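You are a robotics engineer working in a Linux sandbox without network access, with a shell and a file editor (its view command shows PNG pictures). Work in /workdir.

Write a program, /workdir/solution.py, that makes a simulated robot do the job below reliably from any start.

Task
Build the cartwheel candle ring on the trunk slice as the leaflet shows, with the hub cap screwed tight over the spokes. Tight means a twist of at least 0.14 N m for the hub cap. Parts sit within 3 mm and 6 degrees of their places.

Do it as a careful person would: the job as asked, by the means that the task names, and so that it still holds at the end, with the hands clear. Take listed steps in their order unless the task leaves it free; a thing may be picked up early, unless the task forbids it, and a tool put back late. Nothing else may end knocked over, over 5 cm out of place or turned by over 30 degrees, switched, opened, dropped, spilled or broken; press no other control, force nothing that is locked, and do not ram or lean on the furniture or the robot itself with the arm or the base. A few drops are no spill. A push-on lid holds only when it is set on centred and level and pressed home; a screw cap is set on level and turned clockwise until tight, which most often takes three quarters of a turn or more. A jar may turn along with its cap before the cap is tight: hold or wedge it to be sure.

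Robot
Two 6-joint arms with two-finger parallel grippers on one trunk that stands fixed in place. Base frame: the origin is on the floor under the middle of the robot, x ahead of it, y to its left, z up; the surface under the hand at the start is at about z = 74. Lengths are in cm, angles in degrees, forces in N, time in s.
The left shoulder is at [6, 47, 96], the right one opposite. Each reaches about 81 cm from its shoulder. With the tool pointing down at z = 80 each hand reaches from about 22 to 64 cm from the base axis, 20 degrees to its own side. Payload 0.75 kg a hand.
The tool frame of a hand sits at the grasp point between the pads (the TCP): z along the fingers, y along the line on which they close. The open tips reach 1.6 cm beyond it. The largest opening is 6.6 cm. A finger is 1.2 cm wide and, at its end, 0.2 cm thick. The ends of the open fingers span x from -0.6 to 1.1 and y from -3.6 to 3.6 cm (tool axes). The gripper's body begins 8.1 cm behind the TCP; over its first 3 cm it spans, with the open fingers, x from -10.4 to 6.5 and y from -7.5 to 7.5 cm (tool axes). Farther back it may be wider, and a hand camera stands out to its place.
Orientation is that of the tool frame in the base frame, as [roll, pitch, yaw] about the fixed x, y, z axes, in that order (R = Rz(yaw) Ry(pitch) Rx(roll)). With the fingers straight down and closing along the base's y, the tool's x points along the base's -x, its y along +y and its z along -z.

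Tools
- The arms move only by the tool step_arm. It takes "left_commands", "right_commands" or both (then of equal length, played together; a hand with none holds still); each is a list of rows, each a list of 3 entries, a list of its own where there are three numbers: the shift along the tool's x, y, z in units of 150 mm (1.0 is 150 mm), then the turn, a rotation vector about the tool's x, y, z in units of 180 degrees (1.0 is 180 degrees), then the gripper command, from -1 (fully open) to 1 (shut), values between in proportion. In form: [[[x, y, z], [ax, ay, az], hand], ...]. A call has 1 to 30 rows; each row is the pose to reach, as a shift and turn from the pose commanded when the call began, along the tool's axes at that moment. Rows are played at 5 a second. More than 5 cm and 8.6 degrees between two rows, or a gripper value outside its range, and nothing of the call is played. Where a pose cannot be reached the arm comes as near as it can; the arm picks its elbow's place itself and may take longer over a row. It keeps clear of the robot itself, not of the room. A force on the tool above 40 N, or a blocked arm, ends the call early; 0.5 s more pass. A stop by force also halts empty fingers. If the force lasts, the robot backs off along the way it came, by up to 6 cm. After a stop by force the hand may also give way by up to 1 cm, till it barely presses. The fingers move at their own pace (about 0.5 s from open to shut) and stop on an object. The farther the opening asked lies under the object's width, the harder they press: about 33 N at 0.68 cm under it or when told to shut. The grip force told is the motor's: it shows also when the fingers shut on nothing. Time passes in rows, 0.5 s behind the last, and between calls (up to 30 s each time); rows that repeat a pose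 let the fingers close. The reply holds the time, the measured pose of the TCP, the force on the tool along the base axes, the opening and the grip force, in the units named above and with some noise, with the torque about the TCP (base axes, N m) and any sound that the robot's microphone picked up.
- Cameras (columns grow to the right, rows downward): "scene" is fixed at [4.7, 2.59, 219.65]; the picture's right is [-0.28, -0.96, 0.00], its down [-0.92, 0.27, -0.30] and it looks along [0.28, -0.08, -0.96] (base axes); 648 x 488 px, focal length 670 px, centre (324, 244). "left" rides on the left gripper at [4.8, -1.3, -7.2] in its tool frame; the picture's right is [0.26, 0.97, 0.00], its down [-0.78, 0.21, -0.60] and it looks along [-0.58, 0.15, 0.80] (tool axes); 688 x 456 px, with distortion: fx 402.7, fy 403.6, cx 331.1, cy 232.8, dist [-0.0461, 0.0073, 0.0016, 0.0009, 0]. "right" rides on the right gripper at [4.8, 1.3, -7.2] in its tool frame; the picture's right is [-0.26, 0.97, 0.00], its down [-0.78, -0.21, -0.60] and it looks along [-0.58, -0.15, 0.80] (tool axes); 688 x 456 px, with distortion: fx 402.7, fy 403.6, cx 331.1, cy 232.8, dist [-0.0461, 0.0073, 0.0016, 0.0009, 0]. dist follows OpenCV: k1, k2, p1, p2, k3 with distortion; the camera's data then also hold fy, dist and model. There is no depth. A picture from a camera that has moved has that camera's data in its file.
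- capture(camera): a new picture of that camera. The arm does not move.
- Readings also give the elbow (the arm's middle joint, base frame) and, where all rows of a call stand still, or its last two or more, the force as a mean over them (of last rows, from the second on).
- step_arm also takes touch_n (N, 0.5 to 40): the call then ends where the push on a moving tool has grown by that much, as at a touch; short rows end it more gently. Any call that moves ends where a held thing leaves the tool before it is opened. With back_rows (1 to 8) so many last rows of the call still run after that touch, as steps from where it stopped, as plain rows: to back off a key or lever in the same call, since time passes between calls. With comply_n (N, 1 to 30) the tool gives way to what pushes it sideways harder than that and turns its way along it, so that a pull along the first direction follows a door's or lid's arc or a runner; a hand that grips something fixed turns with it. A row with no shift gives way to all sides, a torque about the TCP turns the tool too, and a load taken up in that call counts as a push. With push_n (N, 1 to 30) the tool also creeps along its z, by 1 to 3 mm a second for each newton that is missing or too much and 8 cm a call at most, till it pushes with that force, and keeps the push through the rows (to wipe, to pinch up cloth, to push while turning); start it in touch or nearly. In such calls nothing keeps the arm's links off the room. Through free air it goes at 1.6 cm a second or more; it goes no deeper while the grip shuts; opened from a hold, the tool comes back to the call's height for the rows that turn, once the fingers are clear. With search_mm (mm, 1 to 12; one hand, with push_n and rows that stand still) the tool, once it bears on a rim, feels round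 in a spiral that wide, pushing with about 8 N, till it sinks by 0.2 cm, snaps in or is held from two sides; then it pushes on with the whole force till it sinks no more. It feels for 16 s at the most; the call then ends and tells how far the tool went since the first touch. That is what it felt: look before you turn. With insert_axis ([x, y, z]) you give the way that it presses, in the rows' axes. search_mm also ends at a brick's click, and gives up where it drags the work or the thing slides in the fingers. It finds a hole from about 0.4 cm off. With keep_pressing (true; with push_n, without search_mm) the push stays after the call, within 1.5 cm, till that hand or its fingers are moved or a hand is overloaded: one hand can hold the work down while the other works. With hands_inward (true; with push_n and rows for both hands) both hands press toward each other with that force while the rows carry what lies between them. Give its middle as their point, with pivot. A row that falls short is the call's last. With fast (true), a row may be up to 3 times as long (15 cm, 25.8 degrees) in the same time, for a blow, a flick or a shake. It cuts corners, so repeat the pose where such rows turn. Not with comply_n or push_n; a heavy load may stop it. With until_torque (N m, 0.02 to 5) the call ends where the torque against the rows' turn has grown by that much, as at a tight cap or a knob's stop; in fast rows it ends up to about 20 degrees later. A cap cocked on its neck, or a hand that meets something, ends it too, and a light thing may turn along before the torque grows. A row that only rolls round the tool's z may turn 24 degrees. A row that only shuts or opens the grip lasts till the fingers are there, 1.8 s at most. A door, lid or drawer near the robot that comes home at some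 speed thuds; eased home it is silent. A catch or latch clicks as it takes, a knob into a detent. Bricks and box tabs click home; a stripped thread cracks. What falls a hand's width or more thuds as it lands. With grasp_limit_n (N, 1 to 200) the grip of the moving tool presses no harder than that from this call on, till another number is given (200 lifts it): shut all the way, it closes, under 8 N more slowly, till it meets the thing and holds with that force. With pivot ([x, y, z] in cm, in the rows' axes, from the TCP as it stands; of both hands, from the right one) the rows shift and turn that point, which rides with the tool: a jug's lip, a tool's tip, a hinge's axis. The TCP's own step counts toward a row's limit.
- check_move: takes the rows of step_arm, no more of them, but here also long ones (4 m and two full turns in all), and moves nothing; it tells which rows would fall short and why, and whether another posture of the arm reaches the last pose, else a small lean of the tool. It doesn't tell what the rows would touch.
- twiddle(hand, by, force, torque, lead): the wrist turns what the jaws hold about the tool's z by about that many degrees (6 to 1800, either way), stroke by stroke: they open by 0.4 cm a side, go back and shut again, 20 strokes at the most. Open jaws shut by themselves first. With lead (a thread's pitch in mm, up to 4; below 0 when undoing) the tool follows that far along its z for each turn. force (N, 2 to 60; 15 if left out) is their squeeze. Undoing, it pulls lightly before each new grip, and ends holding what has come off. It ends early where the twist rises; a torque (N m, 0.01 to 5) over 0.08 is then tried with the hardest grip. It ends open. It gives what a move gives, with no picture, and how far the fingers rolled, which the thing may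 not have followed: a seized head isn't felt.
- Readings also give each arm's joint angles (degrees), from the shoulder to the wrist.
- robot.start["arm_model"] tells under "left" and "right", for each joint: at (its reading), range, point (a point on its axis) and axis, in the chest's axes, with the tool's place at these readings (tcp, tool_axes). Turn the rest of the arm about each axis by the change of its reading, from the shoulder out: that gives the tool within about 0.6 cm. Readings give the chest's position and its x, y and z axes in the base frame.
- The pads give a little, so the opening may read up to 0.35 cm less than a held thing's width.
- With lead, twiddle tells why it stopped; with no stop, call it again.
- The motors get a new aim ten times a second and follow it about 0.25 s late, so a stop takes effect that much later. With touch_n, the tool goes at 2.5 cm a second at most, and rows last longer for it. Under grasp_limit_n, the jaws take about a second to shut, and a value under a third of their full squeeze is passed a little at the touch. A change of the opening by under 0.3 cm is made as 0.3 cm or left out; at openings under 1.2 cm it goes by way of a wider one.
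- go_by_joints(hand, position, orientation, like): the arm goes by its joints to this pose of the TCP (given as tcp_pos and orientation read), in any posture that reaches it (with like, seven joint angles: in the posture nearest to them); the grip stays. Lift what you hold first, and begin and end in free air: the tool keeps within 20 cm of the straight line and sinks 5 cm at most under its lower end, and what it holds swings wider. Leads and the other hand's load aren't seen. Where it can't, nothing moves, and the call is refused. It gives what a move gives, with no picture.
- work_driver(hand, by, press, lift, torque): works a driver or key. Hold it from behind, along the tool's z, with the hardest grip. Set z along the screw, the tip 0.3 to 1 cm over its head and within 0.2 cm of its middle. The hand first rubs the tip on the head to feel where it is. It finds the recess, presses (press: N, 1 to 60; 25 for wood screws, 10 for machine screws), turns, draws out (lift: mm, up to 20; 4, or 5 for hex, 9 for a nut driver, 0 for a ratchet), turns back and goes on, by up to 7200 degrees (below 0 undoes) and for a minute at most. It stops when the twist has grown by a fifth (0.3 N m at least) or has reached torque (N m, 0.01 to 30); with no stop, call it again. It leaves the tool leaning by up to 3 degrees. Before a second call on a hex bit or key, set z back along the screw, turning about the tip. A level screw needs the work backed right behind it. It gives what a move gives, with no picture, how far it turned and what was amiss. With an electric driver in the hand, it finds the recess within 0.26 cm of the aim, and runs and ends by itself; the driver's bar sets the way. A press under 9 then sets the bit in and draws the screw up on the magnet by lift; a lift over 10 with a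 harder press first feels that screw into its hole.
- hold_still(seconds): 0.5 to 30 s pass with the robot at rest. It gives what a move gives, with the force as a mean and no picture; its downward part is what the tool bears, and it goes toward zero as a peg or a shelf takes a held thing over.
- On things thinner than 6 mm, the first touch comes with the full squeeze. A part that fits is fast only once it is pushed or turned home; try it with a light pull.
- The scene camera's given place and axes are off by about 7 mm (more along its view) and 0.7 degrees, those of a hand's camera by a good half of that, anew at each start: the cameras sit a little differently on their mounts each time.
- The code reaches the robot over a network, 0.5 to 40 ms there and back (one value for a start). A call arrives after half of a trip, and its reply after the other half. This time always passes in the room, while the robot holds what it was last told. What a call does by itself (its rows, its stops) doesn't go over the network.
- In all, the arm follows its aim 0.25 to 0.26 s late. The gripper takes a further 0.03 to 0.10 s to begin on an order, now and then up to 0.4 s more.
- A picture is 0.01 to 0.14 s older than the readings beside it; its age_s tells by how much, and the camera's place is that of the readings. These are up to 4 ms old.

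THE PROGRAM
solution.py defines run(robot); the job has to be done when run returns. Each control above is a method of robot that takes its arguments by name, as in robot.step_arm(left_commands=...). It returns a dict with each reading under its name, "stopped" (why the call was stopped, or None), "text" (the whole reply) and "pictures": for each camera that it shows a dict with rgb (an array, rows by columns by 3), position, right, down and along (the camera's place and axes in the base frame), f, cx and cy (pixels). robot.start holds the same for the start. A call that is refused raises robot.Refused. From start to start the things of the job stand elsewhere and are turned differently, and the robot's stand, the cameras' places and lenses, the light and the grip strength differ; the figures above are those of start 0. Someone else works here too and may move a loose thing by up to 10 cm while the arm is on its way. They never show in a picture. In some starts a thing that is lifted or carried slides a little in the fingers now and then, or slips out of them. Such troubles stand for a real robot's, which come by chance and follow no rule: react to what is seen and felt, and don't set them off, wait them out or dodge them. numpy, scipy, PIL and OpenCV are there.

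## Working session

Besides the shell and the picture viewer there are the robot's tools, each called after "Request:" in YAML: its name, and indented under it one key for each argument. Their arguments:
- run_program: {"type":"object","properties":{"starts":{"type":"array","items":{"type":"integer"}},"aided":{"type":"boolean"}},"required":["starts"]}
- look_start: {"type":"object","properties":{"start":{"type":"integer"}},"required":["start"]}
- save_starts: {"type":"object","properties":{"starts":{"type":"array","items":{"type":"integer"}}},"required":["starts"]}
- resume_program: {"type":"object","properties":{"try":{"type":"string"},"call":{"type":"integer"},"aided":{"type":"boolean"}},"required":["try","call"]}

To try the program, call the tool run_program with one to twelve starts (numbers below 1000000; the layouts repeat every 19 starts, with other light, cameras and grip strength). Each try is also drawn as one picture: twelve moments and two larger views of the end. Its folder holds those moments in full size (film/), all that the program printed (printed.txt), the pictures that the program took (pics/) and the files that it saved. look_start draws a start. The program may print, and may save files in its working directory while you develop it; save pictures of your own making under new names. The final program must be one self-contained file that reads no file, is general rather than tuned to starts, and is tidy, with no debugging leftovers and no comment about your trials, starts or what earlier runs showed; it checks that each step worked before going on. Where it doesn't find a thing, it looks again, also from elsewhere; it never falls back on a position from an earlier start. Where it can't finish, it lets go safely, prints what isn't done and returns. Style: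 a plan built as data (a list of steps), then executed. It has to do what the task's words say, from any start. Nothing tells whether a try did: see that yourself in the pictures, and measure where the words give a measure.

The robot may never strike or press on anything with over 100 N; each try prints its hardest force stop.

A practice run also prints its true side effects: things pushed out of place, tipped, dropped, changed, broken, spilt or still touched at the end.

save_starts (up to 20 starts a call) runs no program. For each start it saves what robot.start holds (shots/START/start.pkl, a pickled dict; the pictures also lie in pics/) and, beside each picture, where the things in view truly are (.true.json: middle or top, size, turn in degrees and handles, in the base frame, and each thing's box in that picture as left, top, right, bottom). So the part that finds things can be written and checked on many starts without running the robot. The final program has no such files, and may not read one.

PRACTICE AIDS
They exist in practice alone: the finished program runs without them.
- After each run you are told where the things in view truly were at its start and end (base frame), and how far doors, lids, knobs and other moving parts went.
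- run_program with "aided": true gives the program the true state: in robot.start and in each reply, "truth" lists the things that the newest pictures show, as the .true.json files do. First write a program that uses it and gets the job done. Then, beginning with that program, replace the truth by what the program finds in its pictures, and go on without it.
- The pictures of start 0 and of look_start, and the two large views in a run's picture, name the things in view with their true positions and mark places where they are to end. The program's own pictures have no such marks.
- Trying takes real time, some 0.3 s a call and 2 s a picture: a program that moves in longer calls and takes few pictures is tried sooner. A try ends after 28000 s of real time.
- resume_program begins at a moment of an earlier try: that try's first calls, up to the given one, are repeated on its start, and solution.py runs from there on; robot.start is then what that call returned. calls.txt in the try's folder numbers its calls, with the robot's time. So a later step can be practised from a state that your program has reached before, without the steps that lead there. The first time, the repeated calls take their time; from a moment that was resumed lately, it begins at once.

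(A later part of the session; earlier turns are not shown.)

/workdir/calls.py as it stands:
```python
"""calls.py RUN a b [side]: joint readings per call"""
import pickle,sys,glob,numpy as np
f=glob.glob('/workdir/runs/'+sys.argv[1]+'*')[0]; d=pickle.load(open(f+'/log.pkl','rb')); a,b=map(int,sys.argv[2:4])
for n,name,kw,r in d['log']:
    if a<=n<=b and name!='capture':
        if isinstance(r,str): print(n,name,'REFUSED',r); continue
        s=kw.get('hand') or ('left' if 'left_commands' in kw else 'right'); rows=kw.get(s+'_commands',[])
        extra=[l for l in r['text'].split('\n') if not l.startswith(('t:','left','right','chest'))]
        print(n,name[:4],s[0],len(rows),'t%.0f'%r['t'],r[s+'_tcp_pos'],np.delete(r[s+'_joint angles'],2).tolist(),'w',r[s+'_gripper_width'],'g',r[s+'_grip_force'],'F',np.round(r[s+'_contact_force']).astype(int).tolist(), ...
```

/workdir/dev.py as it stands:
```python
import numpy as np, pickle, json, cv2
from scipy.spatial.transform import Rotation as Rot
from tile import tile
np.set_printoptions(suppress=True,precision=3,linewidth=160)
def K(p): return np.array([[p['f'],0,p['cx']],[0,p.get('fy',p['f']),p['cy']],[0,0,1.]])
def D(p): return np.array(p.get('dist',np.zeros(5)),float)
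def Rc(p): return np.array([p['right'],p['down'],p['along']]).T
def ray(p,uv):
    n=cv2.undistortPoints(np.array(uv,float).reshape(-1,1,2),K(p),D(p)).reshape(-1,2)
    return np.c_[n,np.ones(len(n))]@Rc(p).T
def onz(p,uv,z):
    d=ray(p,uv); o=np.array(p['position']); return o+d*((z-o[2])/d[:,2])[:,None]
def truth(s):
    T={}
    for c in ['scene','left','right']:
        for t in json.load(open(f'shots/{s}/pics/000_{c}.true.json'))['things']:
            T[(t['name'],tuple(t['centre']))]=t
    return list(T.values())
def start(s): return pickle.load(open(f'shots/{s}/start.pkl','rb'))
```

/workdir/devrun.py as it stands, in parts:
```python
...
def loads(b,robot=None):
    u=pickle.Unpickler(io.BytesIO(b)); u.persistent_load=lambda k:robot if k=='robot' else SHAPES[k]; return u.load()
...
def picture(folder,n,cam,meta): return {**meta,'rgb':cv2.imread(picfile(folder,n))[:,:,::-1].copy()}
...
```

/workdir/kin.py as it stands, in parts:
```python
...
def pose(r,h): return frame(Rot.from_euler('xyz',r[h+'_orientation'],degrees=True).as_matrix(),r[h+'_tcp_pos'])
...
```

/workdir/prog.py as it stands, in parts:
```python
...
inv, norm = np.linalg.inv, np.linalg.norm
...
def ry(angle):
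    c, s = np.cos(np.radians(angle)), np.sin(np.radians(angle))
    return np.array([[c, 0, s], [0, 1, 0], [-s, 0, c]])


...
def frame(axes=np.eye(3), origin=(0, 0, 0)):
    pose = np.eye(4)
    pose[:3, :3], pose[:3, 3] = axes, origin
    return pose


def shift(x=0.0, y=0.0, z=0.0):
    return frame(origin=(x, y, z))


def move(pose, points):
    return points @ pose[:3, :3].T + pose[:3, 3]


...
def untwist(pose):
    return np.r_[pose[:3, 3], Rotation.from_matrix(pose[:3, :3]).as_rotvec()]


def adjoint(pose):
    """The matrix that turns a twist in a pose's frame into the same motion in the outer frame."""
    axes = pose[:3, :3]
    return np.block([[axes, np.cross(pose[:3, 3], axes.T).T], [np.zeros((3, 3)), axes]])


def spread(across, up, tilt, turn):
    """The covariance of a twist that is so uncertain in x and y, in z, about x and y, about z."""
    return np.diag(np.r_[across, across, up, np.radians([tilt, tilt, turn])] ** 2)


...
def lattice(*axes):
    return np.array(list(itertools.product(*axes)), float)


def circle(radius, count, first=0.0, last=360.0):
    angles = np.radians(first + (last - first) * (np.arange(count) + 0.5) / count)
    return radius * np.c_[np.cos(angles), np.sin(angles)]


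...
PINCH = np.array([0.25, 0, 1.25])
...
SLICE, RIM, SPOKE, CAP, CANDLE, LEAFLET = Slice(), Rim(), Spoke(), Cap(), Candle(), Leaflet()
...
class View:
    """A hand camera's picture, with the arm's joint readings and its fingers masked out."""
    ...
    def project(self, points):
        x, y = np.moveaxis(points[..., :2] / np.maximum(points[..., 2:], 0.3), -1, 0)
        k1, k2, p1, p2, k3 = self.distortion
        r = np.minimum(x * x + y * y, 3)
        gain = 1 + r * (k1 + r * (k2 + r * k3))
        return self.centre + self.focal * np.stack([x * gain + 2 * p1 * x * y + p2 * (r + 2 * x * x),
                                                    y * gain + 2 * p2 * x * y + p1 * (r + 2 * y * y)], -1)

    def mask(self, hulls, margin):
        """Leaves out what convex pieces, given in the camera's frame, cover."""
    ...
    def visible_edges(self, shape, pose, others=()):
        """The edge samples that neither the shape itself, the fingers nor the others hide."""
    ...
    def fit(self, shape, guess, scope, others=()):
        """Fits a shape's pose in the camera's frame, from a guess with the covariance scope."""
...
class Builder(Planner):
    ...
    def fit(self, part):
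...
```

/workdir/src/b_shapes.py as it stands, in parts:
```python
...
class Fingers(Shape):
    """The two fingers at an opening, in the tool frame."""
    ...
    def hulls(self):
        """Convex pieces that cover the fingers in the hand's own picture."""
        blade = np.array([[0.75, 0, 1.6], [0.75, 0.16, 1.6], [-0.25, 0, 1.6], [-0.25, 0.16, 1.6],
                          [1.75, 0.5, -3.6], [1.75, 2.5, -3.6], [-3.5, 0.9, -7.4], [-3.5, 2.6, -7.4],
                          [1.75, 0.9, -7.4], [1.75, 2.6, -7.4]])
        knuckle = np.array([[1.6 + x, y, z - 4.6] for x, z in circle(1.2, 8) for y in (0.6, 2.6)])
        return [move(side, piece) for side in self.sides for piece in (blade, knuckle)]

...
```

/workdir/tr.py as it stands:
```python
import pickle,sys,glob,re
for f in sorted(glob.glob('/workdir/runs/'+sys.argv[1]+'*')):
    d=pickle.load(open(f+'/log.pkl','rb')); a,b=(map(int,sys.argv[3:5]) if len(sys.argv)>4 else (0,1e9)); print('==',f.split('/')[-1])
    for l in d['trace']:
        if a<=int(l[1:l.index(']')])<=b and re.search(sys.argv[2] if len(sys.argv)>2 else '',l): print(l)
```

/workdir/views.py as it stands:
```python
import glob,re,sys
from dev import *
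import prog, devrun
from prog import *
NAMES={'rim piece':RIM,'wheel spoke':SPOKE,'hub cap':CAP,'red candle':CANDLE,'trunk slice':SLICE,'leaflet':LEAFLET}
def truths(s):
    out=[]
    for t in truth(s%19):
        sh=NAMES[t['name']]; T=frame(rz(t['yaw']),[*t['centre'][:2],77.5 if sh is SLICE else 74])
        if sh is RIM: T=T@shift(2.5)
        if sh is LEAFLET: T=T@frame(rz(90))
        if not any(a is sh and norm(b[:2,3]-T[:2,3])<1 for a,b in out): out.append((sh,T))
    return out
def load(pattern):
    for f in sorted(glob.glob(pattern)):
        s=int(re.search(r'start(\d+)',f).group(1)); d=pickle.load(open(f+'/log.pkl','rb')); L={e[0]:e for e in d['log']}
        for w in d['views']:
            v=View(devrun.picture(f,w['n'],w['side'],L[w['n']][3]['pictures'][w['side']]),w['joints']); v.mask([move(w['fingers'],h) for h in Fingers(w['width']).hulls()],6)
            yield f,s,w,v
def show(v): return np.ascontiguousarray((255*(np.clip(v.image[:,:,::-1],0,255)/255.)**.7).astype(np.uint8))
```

```bash
cd /workdir && python3 ov.py 026_start23 202 204 206 216 && python3 calls.py 026_start23 198 209; python3 tr.py 026_start28 '' 205 290 | cut -c1-130
```

```text
198 step r 3 t277 [44.31, -18.26, 76.18] [34.1, 34.3, 103.7, 16.0, 25.3, -33.2] w 2.96 g 0.0 F [-2, -1, 5] 
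199 step r 3 t278 [44.29, -18.26, 76.18] [34.1, 34.3, 103.7, 15.5, 25.5, -32.6] w 2.96 g 0.0 F [-3, -2, 5] 
200 step r 3 t279 [43.79, -17.74, 76.16] [34.8, 34.3, 103.7, 16.2, 25.9, -33.4] w 1.08 g 33.3 F [-6, -2, 8] 
201 step r 7 t281 [43.83, -17.65, 78.51] [34.9, 31.3, 103.4, 14.7, 29.0, -31.5] w 1.08 g 32.5 F [0, 0, -8] 
203 step r 17 t285 [48.76, 0.24, 84.36] [43.6, 61.9, 31.2, 14.3, 74.5, -48.5] w 1.08 g 32.9 F [3, 2, 4] 
205 step r 5 t287 [46.72, -1.19, 83.48] [44.5, 66.0, 23.6, 12.0, 86.6, -44.0] w 1.08 g 32.9 F [-15, -15, -2] 
207 step r 25 t293 [47.64, 0.24, 83.93] [43.9, 66.1, 23.4, 15.3, 82.1, -46.7] w 1.08 g 33.2 F [-21, -20, 2] 
208 step r 5 t294 [47.36, 0.06, 83.96] [43.8, 64.7, 26.1, 15.6, 81.3, -47.0] w 1.08 g 33.1 F [20, 19, -3] 
209 step r 14 t297 [47.61, -0.01, 83.26] [43.6, 64.8, 27.4, 15.7, 79.7, -47.0] w 1.08 g 32.8 F [-11, -10, 1] 
== 026_start28
[205] RECOVER Failure('the left arm was stopped: stopped in row 11 (left hand): the held thing left the tool; the commanded pose i
[207] checkpoint rim piece 1 t 304
[207] pick rim piece left [51. 33.] tilt -32 cost 5.5 open 4.8 
[215]     settled (0.24 0.04 -0.01|0.0 0.1 0.1)
[218]  insert at 68
[220]   wheel by colour True
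[222]   wheel by colour True
[223]     gap 0.29 0.16 2.30 | 0.40 0.16 2.44 F 2
[225]     gap 0.26 0.04 2.25 | 0.31 0.04 2.26 F 1
[227]     gap 0.10 -0.14 2.22 | 0.17 -0.14 2.24 F 4
[228]     gap 0.06 -0.15 1.21 | 0.11 -0.15 1.18 F 3
[229]   load 3 w 2.94 (-0.03 0.01 0.01|-0.3 6.7 -0.6) score 0.38/29
[229]     gap 0.02 -0.41 2.34 | -0.19 -0.50 0.54 F 3
[231]   wheel by colour True
[232]     gap 0.11 -0.09 2.23 | 0.13 -0.09 2.24 F 5
[233]     gap 0.11 0.03 1.37 | 0.11 0.03 1.48 F 4
[234]   load 3 w 2.94 (-0.04 0.03 0.03|-0.4 5.9 -0.4) score 0.44/33
[234]     gap 0.06 -0.18 2.35 | -0.16 -0.24 0.92 F 4
[236]   wheel by colour False
[239]   wheel True (0.49 -2.55 0.01|-0.0 -0.0 -0.2) score 0.55/87
[239] wheel at [47.77 -3.8  77.32 28.51]
[239] RECOVER Failure('the slice has been moved')
[239]  insert at 71
[243]   wheel by colour True
[244]     gap -0.00 0.01 2.05 | -0.02 0.01 2.11 F 3
[245]     gap -0.05 0.11 1.21 | -0.03 0.11 1.32 F 4
[246]     gap -0.05 0.11 1.21 | -0.03 0.11 1.32 F 4
[247]     gap -0.03 0.19 -0.11 | -0.03 0.19 0.05 F 7
[252]  seated True (-0.01 0.01 -0.01|-0.1 -0.1 0.0) score 0.42/73
[252] checkpoint rim piece 2 t 370
[252] pull left [47.8  -3.81] -> [43.8   0.19] blockers 0
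[258]     settled (-0.16 -0.13 -0.00|-0.1 -0.2 0.6)
[265] wheel at [44.26  0.35 77.32 29.89]
[265] checkpoint rim piece 2 t 391
[265] pick rim piece left [68. 23.] tilt -32 cost 4.4 open 4.8 
[273]     settled (-0.26 -0.16 -0.08|-0.1 -0.4 0.4)
[276]   load 2 w 2.94 (-0.08 0.01 -0.06|0.1 0.4 -0.2) score 0.39/43
[276]  insert at 69
[278]   wheel by colour True
[280]   wheel by colour True
[281]     gap -0.18 0.19 1.54 | -0.22 0.19 1.67 F 2
[283]     gap -0.11 -0.05 1.86 | -0.15 -0.05 1.88 F 1
[284]     gap -0.09 -0.04 1.41 | -0.07 -0.04 1.40 F 3
[285]     gap -0.09 -0.04 1.41 | -0.07 -0.04 1.40 F 3
[286]     gap 0.04 -0.04 -0.04 | -0.02 -0.04 -0.10 F 8
```

View /workdir/tmp/a.png

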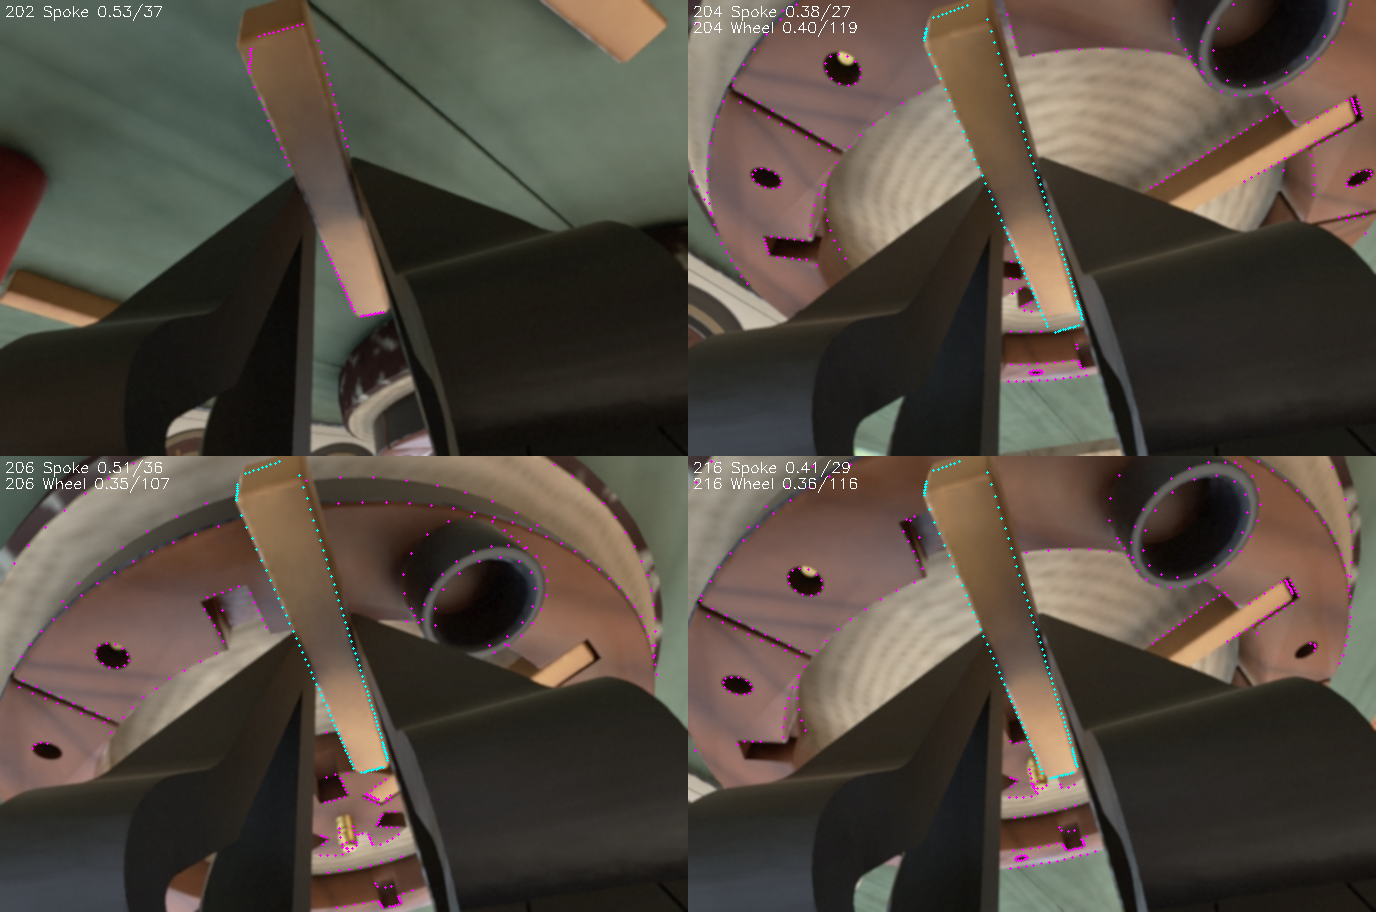

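```bash
cd /workdir && python3 tr.py 026_start23 '' 185 202 | cut -c1-150; cat > sp1.py <<'E'
from views import *
np.set_printoptions(suppress=True,precision=2,linewidth=170)
f=glob.glob('runs/'+sys.argv[1]+'*')[0]; d=pickle.load(open(f+'/log.pkl','rb')); L={e[0]:e for e in d['log']}
F=[w for w in d['views'] if w['side']=='right'][-1]['fingers']; ims=[]
n0=int(sys.argv[2]); g0=[devrun.loads(b) for k,b in d['fits'] if k==n0][0][1]; P0=inv(F)@g0
print('start',P0[:3,3],untwist(P0)[3:])
for n in map(int,sys.argv[2:]):
    v=View(devrun.picture(f,n,'right',L[n][3]['pictures']['right']),None); v.open=cv2.imdecode(d['masks'][n],0)
    v.open[:]=1; v.mask([move(F,h) for h in Fingers(1.08).hulls()],6)
    res=[]
    for dx,tip in lattice([-1,-.5,0,.5,1],[-12,-6,0,6,12]):
        P=shift(*PINCH)@frame(ry(tip),(dx,0,0))@shift(*-PINCH)@P0; A=adjoint(inv(P)@shift(*PINCH))
        r=v.fit(SPOKE,F@P,A@np.diag(np.r_[.25,.06,.25,np.radians([1,3,1])]**2)@A.T); res.append(r)
    res.sort(key=lambda r:-r.support); last=None
    for r in res[:8]:
        t=untwist(shift(*-PINCH)@inv(F)@r.pose@inv(P0)@shift(*PINCH)); t[3:]*=57.3
        if last is None or abs(t-last).max()>.5: print(n,t,'%.2f/%.0f'%(r.score,r.support))
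        last=t
    im=show(v)
    for p in v.project(move(res[0].pose,v.visible_edges(SPOKE,res[0].pose)[:,:3])): cv2.circle(im,tuple(map(int,p.round())),1,(255,0,255),-1)
    for p in v.project(move(g0,v.visible_edges(SPOKE,g0)[::2,:3])): cv2.circle(im,tuple(map(int,p.round())),1,(255,255,0),-1)
    ims.append(cv2.resize(im[:340,200:440],None,fx=2,fy=2))
cv2.imwrite('tmp/a.png',np.hstack(ims))
E
python3 sp1.py 026_start23 202 204 206
```

```text
== 026_start23
[185]     gap -0.05 0.03 0.55 | -0.05 -0.00 0.54 F 3
[186]     gap 0.00 0.07 0.04 | 0.00 0.06 0.07 F 9
[191]  seated True (0.03 0.04 0.02|-0.8 -0.5 -0.1) score 0.50/41
[191] checkpoint spoke 4 t 267
[191] pull right [49.28  7.62] -> [41.28 -3.38] blockers 2
[191] pick spoke right [ 44. -19.] tilt -16 cost 4.3 open 3.0 
[199]     settled (-0.22 -0.27 -0.23|0.3 -0.4 0.6)
[202]   load 2 w 1.08 (0.09 -0.11 -0.08|0.1 -0.9 0.3) score 0.49/34
[202]  insert at 64
start [-0.96  0.    2.6 ] [-0.   -2.86  0.  ]
202 [ 0.18 -0.01 -0.46  0.06  1.4   0.93] 0.52/37
202 [ 0.61 -0.08 -0.3  -0.09 -2.73 -0.17] 0.53/35
202 [ 0.1  -0.11 -0.09  0.23 -0.81  0.25] 0.49/34
202 [ 0.61 -0.08 -0.33  0.05 -2.53 -0.16] 0.53/34
202 [ 0.11 -0.1  -0.13  0.4  -0.55  0.26] 0.49/34
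202 [-0.18 -0.02 -0.34  0.47  2.85  1.2 ] 0.48/33
204 [ 0.67 -0.03 -0.47  0.21 -1.65  0.52] 0.41/27
204 [ 0.63  0.   -0.52 -0.61 -6.52 -0.41] 0.41/27
204 [ 0.62 -0.08 -0.25 -0.19 -8.69 -1.24] 0.39/26
204 [ 0.71 -0.06 -0.36  0.32  1.57  1.35] 0.39/24
204 [ 0.66 -0.04 -0.38 -0.36 -7.89 -0.83] 0.38/24
204 [ 0.14 -0.02 -0.35 -0.45 -4.67  0.06] 0.34/24
204 [-1.07 -0.02 -0.14  0.26  1.49  1.22] 0.37/24
206 [ 0.64 -0.01 -0.6   0.07 -0.62  0.4 ] 0.59/39
206 [ 0.21 -0.02 -0.45  0.05  1.18  0.92] 0.47/33
206 [-0.52 -0.05 -0.16  0.7   3.88  1.44] 0.43/29
206 [ 0.68 -0.03 -0.54  0.02  2.09  1.17] 0.43/29
206 [-0.48 -0.06 -0.15  0.45  3.51  1.46] 0.42/28
```

View /workdir/tmp/a.png

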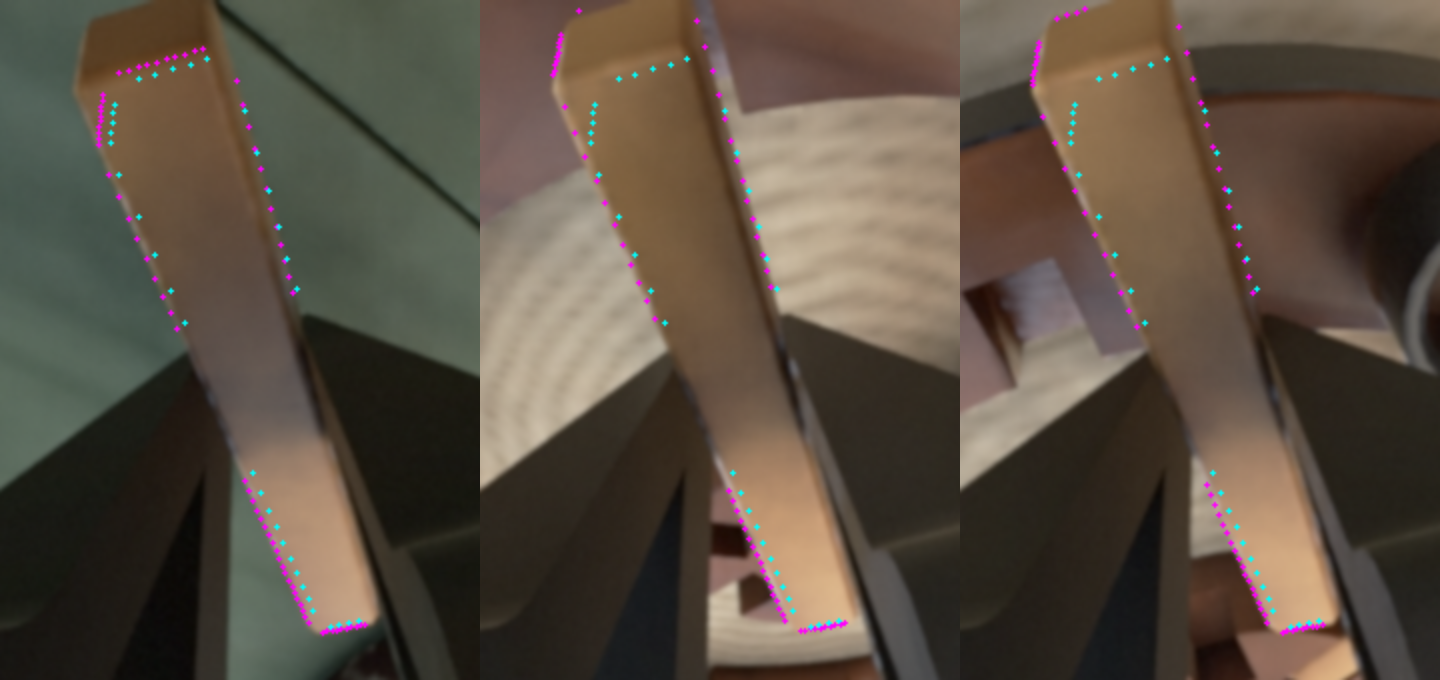

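```bash
cd /workdir && cat > pk1.py <<'E'
from views import *
np.set_printoptions(suppress=True,precision=2,linewidth=170)
for f in sorted(glob.glob('runs/'+sys.argv[1]+'*')):
    d=pickle.load(open(f+'/log.pkl','rb')); L={e[0]:e for e in d['log']}; fits=[(k,devrun.loads(b)) for k,b in d['fits']]
    for i,(n,(sh,g,sc,ot,r)) in enumerate(fits):
        if np.allclose(sc,spread(0.3, 0.15, 0.3, 2)):
            side=L[n][2]['camera']; v=View(devrun.picture(f,n,side,L[n][3]['pictures'][side]),None); v.open=cv2.imdecode(d['masks'][n],0)
            w=max((v.fit(sh,g@shift(*(inv(g)[:3,3]/inv(g)[2,3]*dz)),spread(.3,.3,.5,2)) for dz in (-.5,0,.5,1)),key=lambda x:x.support)
            a=untwist(inv(g)@r[0]); b=untwist(inv(g)@w.pose)
            nxt=[x for k,x in fits[i+1:i+4] if x[0] is sh]; ld=max(nxt,key=lambda x:x[4][3]); F=[x for x in d['views'] if x['side']==side][-1]['fingers']
            t=(inv(F)@ld[4][0])[:3,3]-(inv(F)@ld[1])[:3,3]
            print(f[-7:],n,sh.name[:4],'old',a[:3],'%.0f'%r[3],'wide',b[:3],'%.0f'%w.support,'load',t)
E
python3 pk1.py 026_start2[038]
```

```text
start20 66 rim  old [-0.12 -0.02  0.13] 49 wide [-0.06  0.02  0.17] 56 load [ 0.09 -0.02 -0.04]
start20 92 rim  old [ 0.01 -0.01  0.05] 35 wide [ 0.01 -0.03  0.05] 36 load [ 0.    0.01 -0.07]
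start20 116 rim  old [ 0.06 -0.06  0.04] 67 wide [ 0.06 -0.06  0.05] 67 load [ 0.05  0.01 -0.07]
start20 133 rim  old [ 0.17 -0.12  0.17] 48 wide [ 0.18 -0.13  0.17] 48 load [-0.06  0.02  0.01]
start20 179 spok old [-0.29 -0.05 -0.01] 80 wide [-0.37 -0.04 -0.08] 81 load [ 0.34 -0.01 -0.25]
start20 221 spok old [-0.1   0.01 -0.07] 76 wide [-0.45  0.05  0.65] 81 load [-0.15 -0.02 -0.2 ]
start20 245 spok old [-0.45  0.06  0.1 ] 73 wide [ 0.8  -0.17 -1.09] 76 load [-0.01 -0.01 -0.09]
start20 268 spok old [0.35 0.   0.15] 84 wide [0.25 0.01 0.26] 90 load [ 0.04 -0.   -0.1 ]
start20 306 spok old [ 0.04 -0.05 -0.05] 73 wide [ 0.07 -0.07 -0.08] 73 load [-0.16 -0.02  0.1 ]
start20 331 cand old [-0.09  0.03  0.11] 44 wide [-0.1   0.03  0.16] 45 load [ 0.1  -0.01 -0.08]
start20 350 spok old [-0.   -0.07 -0.07] 73 wide [ 0.02 -0.09 -0.1 ] 73 load [0.05 0.01 0.01]
start20 381 hub  old [-0.05 -0.02 -0.03] 24 wide [-0.04 -0.02 -0.03] 25 load [-0.03 -0.02 -0.08]
start20 461 cand old [-0.05  0.03  0.07] 49 wide [-0.05  0.03  0.08] 49 load [-0.05 -0.02 -0.08]
start20 484 cand old [-0.04  0.03  0.06] 47 wide [-0.05  0.03  0.09] 49 load [-0.04 -0.01 -0.07]
start20 516 cand old [-0.39 -0.2   0.09] 41 wide [-0.38 -0.19  0.1 ] 42 load [-0.04 -0.04 -0.12]
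start23 66 rim  old [-0.03  0.12  0.09] 31 wide [-0.01  0.11  0.08] 32 load [-0.1  -0.03 -0.03]
start23 92 rim  old [-0.19 -0.1   0.12] 37 wide [-0.19 -0.11  0.13] 38 load [-0.02 -0.01  0.02]
start23 145 rim  old [-0.06  0.    0.01] 61 wide [-0.06  0.    0.03] 63 load [ 0.04  0.01 -0.  ]
start23 168 spok old [-0.02  0.16  0.02] 31 wide [ 0.45  0.02 -1.03] 67 load [-0.08  0.   -0.01]
start23 195 spok old [ 0.4   0.25 -0.04] 58 wide [-0.38  0.33  0.45] 71 load [ 0.22 -0.03 -0.46]
start23 270 spok old [0.49 0.02 0.45] 67 wide [0.56 0.01 0.51] 72 load [-0.06  0.02 -0.01]
start23 314 spok old [-0.27  0.28 -0.08] 63 wide [-0.28  0.29 -0.05] 66 load [-0.2  -0.03  0.07]
start23 339 spok old [ 0.16 -0.08  0.15] 58 wide [-0.28 -0.05 -0.24] 74 load [-0.11  0.01  0.13]
start23 380 spok old [-0.01 -0.15  0.06] 52 wide [ 0.45 -0.2   0.42] 88 load [ 0.06 -0.02 -0.2 ]
start23 408 spok old [ 0.24 -0.11  0.23] 67 wide [-0.13 -0.09 -0.06] 78 load [0.02 0.01 0.08]
start23 460 hub  old [-0.05  0.03 -0.09] 19 wide [-0.03  0.02 -0.14] 21 load [-0.02 -0.03  0.01]
start23 540 cand old [-0.12  0.01  0.09] 44 wide [-0.12  0.01  0.11] 44 load [-0.14 -0.03 -0.24]
start23 564 cand old [-0.    0.11  0.05] 41 wide [-0.02  0.11  0.09] 42 load [-0.   -0.01 -0.07]
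start23 590 cand old [-0.09  0.06  0.11] 38 wide [-0.12  0.06  0.17] 40 load [ 0.07 -0.   -0.15]
start28 66 rim  old [-0.12 -0.02  0.17] 46 wide [-0.11 -0.02  0.17] 51 load [-0.03  0.05 -0.12]
start28 87 rim  old [-0.06  0.09  0.07] 55 wide [-0.05  0.09  0.07] 56 load [-0.04  0.01  0.  ]
start28 108 spok old [ 0.3   0.08 -0.1 ] 45 wide [ 0.84  0.05 -0.6 ] 68 load [ 0.38 -0.01 -0.47]
start28 163 rim  old [-0.11 -0.13  0.07] 43 wide [-0.12 -0.14  0.08] 44 load [0.05 0.03 0.01]
start28 211 rim  old [-0.07 -0.03  0.1 ] 51 wide [-0.07 -0.04  0.1 ] 51 load [ 0.    0.01 -0.02]
start28 269 rim  old [-0.16  0.14 -0.06] 54 wide [-0.17  0.14 -0.06] 55 load [-0.06 -0.   -0.07]
start28 308 spok old [-0.    0.15  0.13] 43 wide [ 0.25 -0.06 -0.95] 48 load [ 0.33  0.07 -0.44]
start28 314 spok old [-0.32  0.07  0.44] 73 wide [-0.42  0.08  0.53] 79 load [ 0.    0.   -0.05]
start28 368 spok old [-0.78  0.17  0.08] 67 wide [ 0.33 -0.05 -1.04] 74 load [ 0.03  0.01 -0.01]
start28 396 spok old [-0.08  0.13  0.1 ] 72 wide [-0.08  0.13  0.11] 73 load [-0.04 -0.03 -0.  ]
start28 424 spok old [-0.36  0.05  0.53] 87 wide [-0.39  0.05  0.57] 92 load [ 0.    0.01 -0.04]
start28 452 spok old [-0.36  0.05  0.5 ] 79 wide [-0.47  0.06  0.6 ] 86 load [-0.01  0.02 -0.06]
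start28 478 spok old [-0.05 -0.01  0.08] 81 wide [-0.05 -0.01  0.09] 83 load [-0.01  0.    0.07]
start28 506 hub  old [-0.02  0.03  0.01] 24 wide [-0.01  0.03 -0.01] 25 load [ 0.02 -0.02 -0.02]
start28 582 cand old [-0.24  0.13  0.05] 40 wide [-0.24  0.14  0.06] 41 load [ 0.01 -0.02 -0.08]
start28 606 cand old [-0.03  0.1   0.07] 49 wide [-0.03  0.11  0.07] 49 load [-0.05 -0.01 -0.02]
start28 641 cand old [-0.11 -0.01  0.11] 37 wide [-0.12 -0.01  0.13] 38 load [-0.04 -0.01 -0.07]
```

```bash
cd /workdir && python3 ov.py 026_start23 168 195 380 && cp tmp/a.png tmp/b.png && python3 ov.py 026_start28 108 308 424 && python3 -c "
import cv2,numpy as np
a,b=cv2.imread('tmp/a.png'),cv2.imread('tmp/b.png')
t=lambda i,k:i[456*(k//2):456*(k//2+1),688*(k%2):688*(k%2+1)][:,120:580]
cv2.imwrite('tmp/a.png',np.vstack([np.hstack([t(i,k) for k in range(3)]) for i in (b,a)]))"
```

```text
(no output)
```

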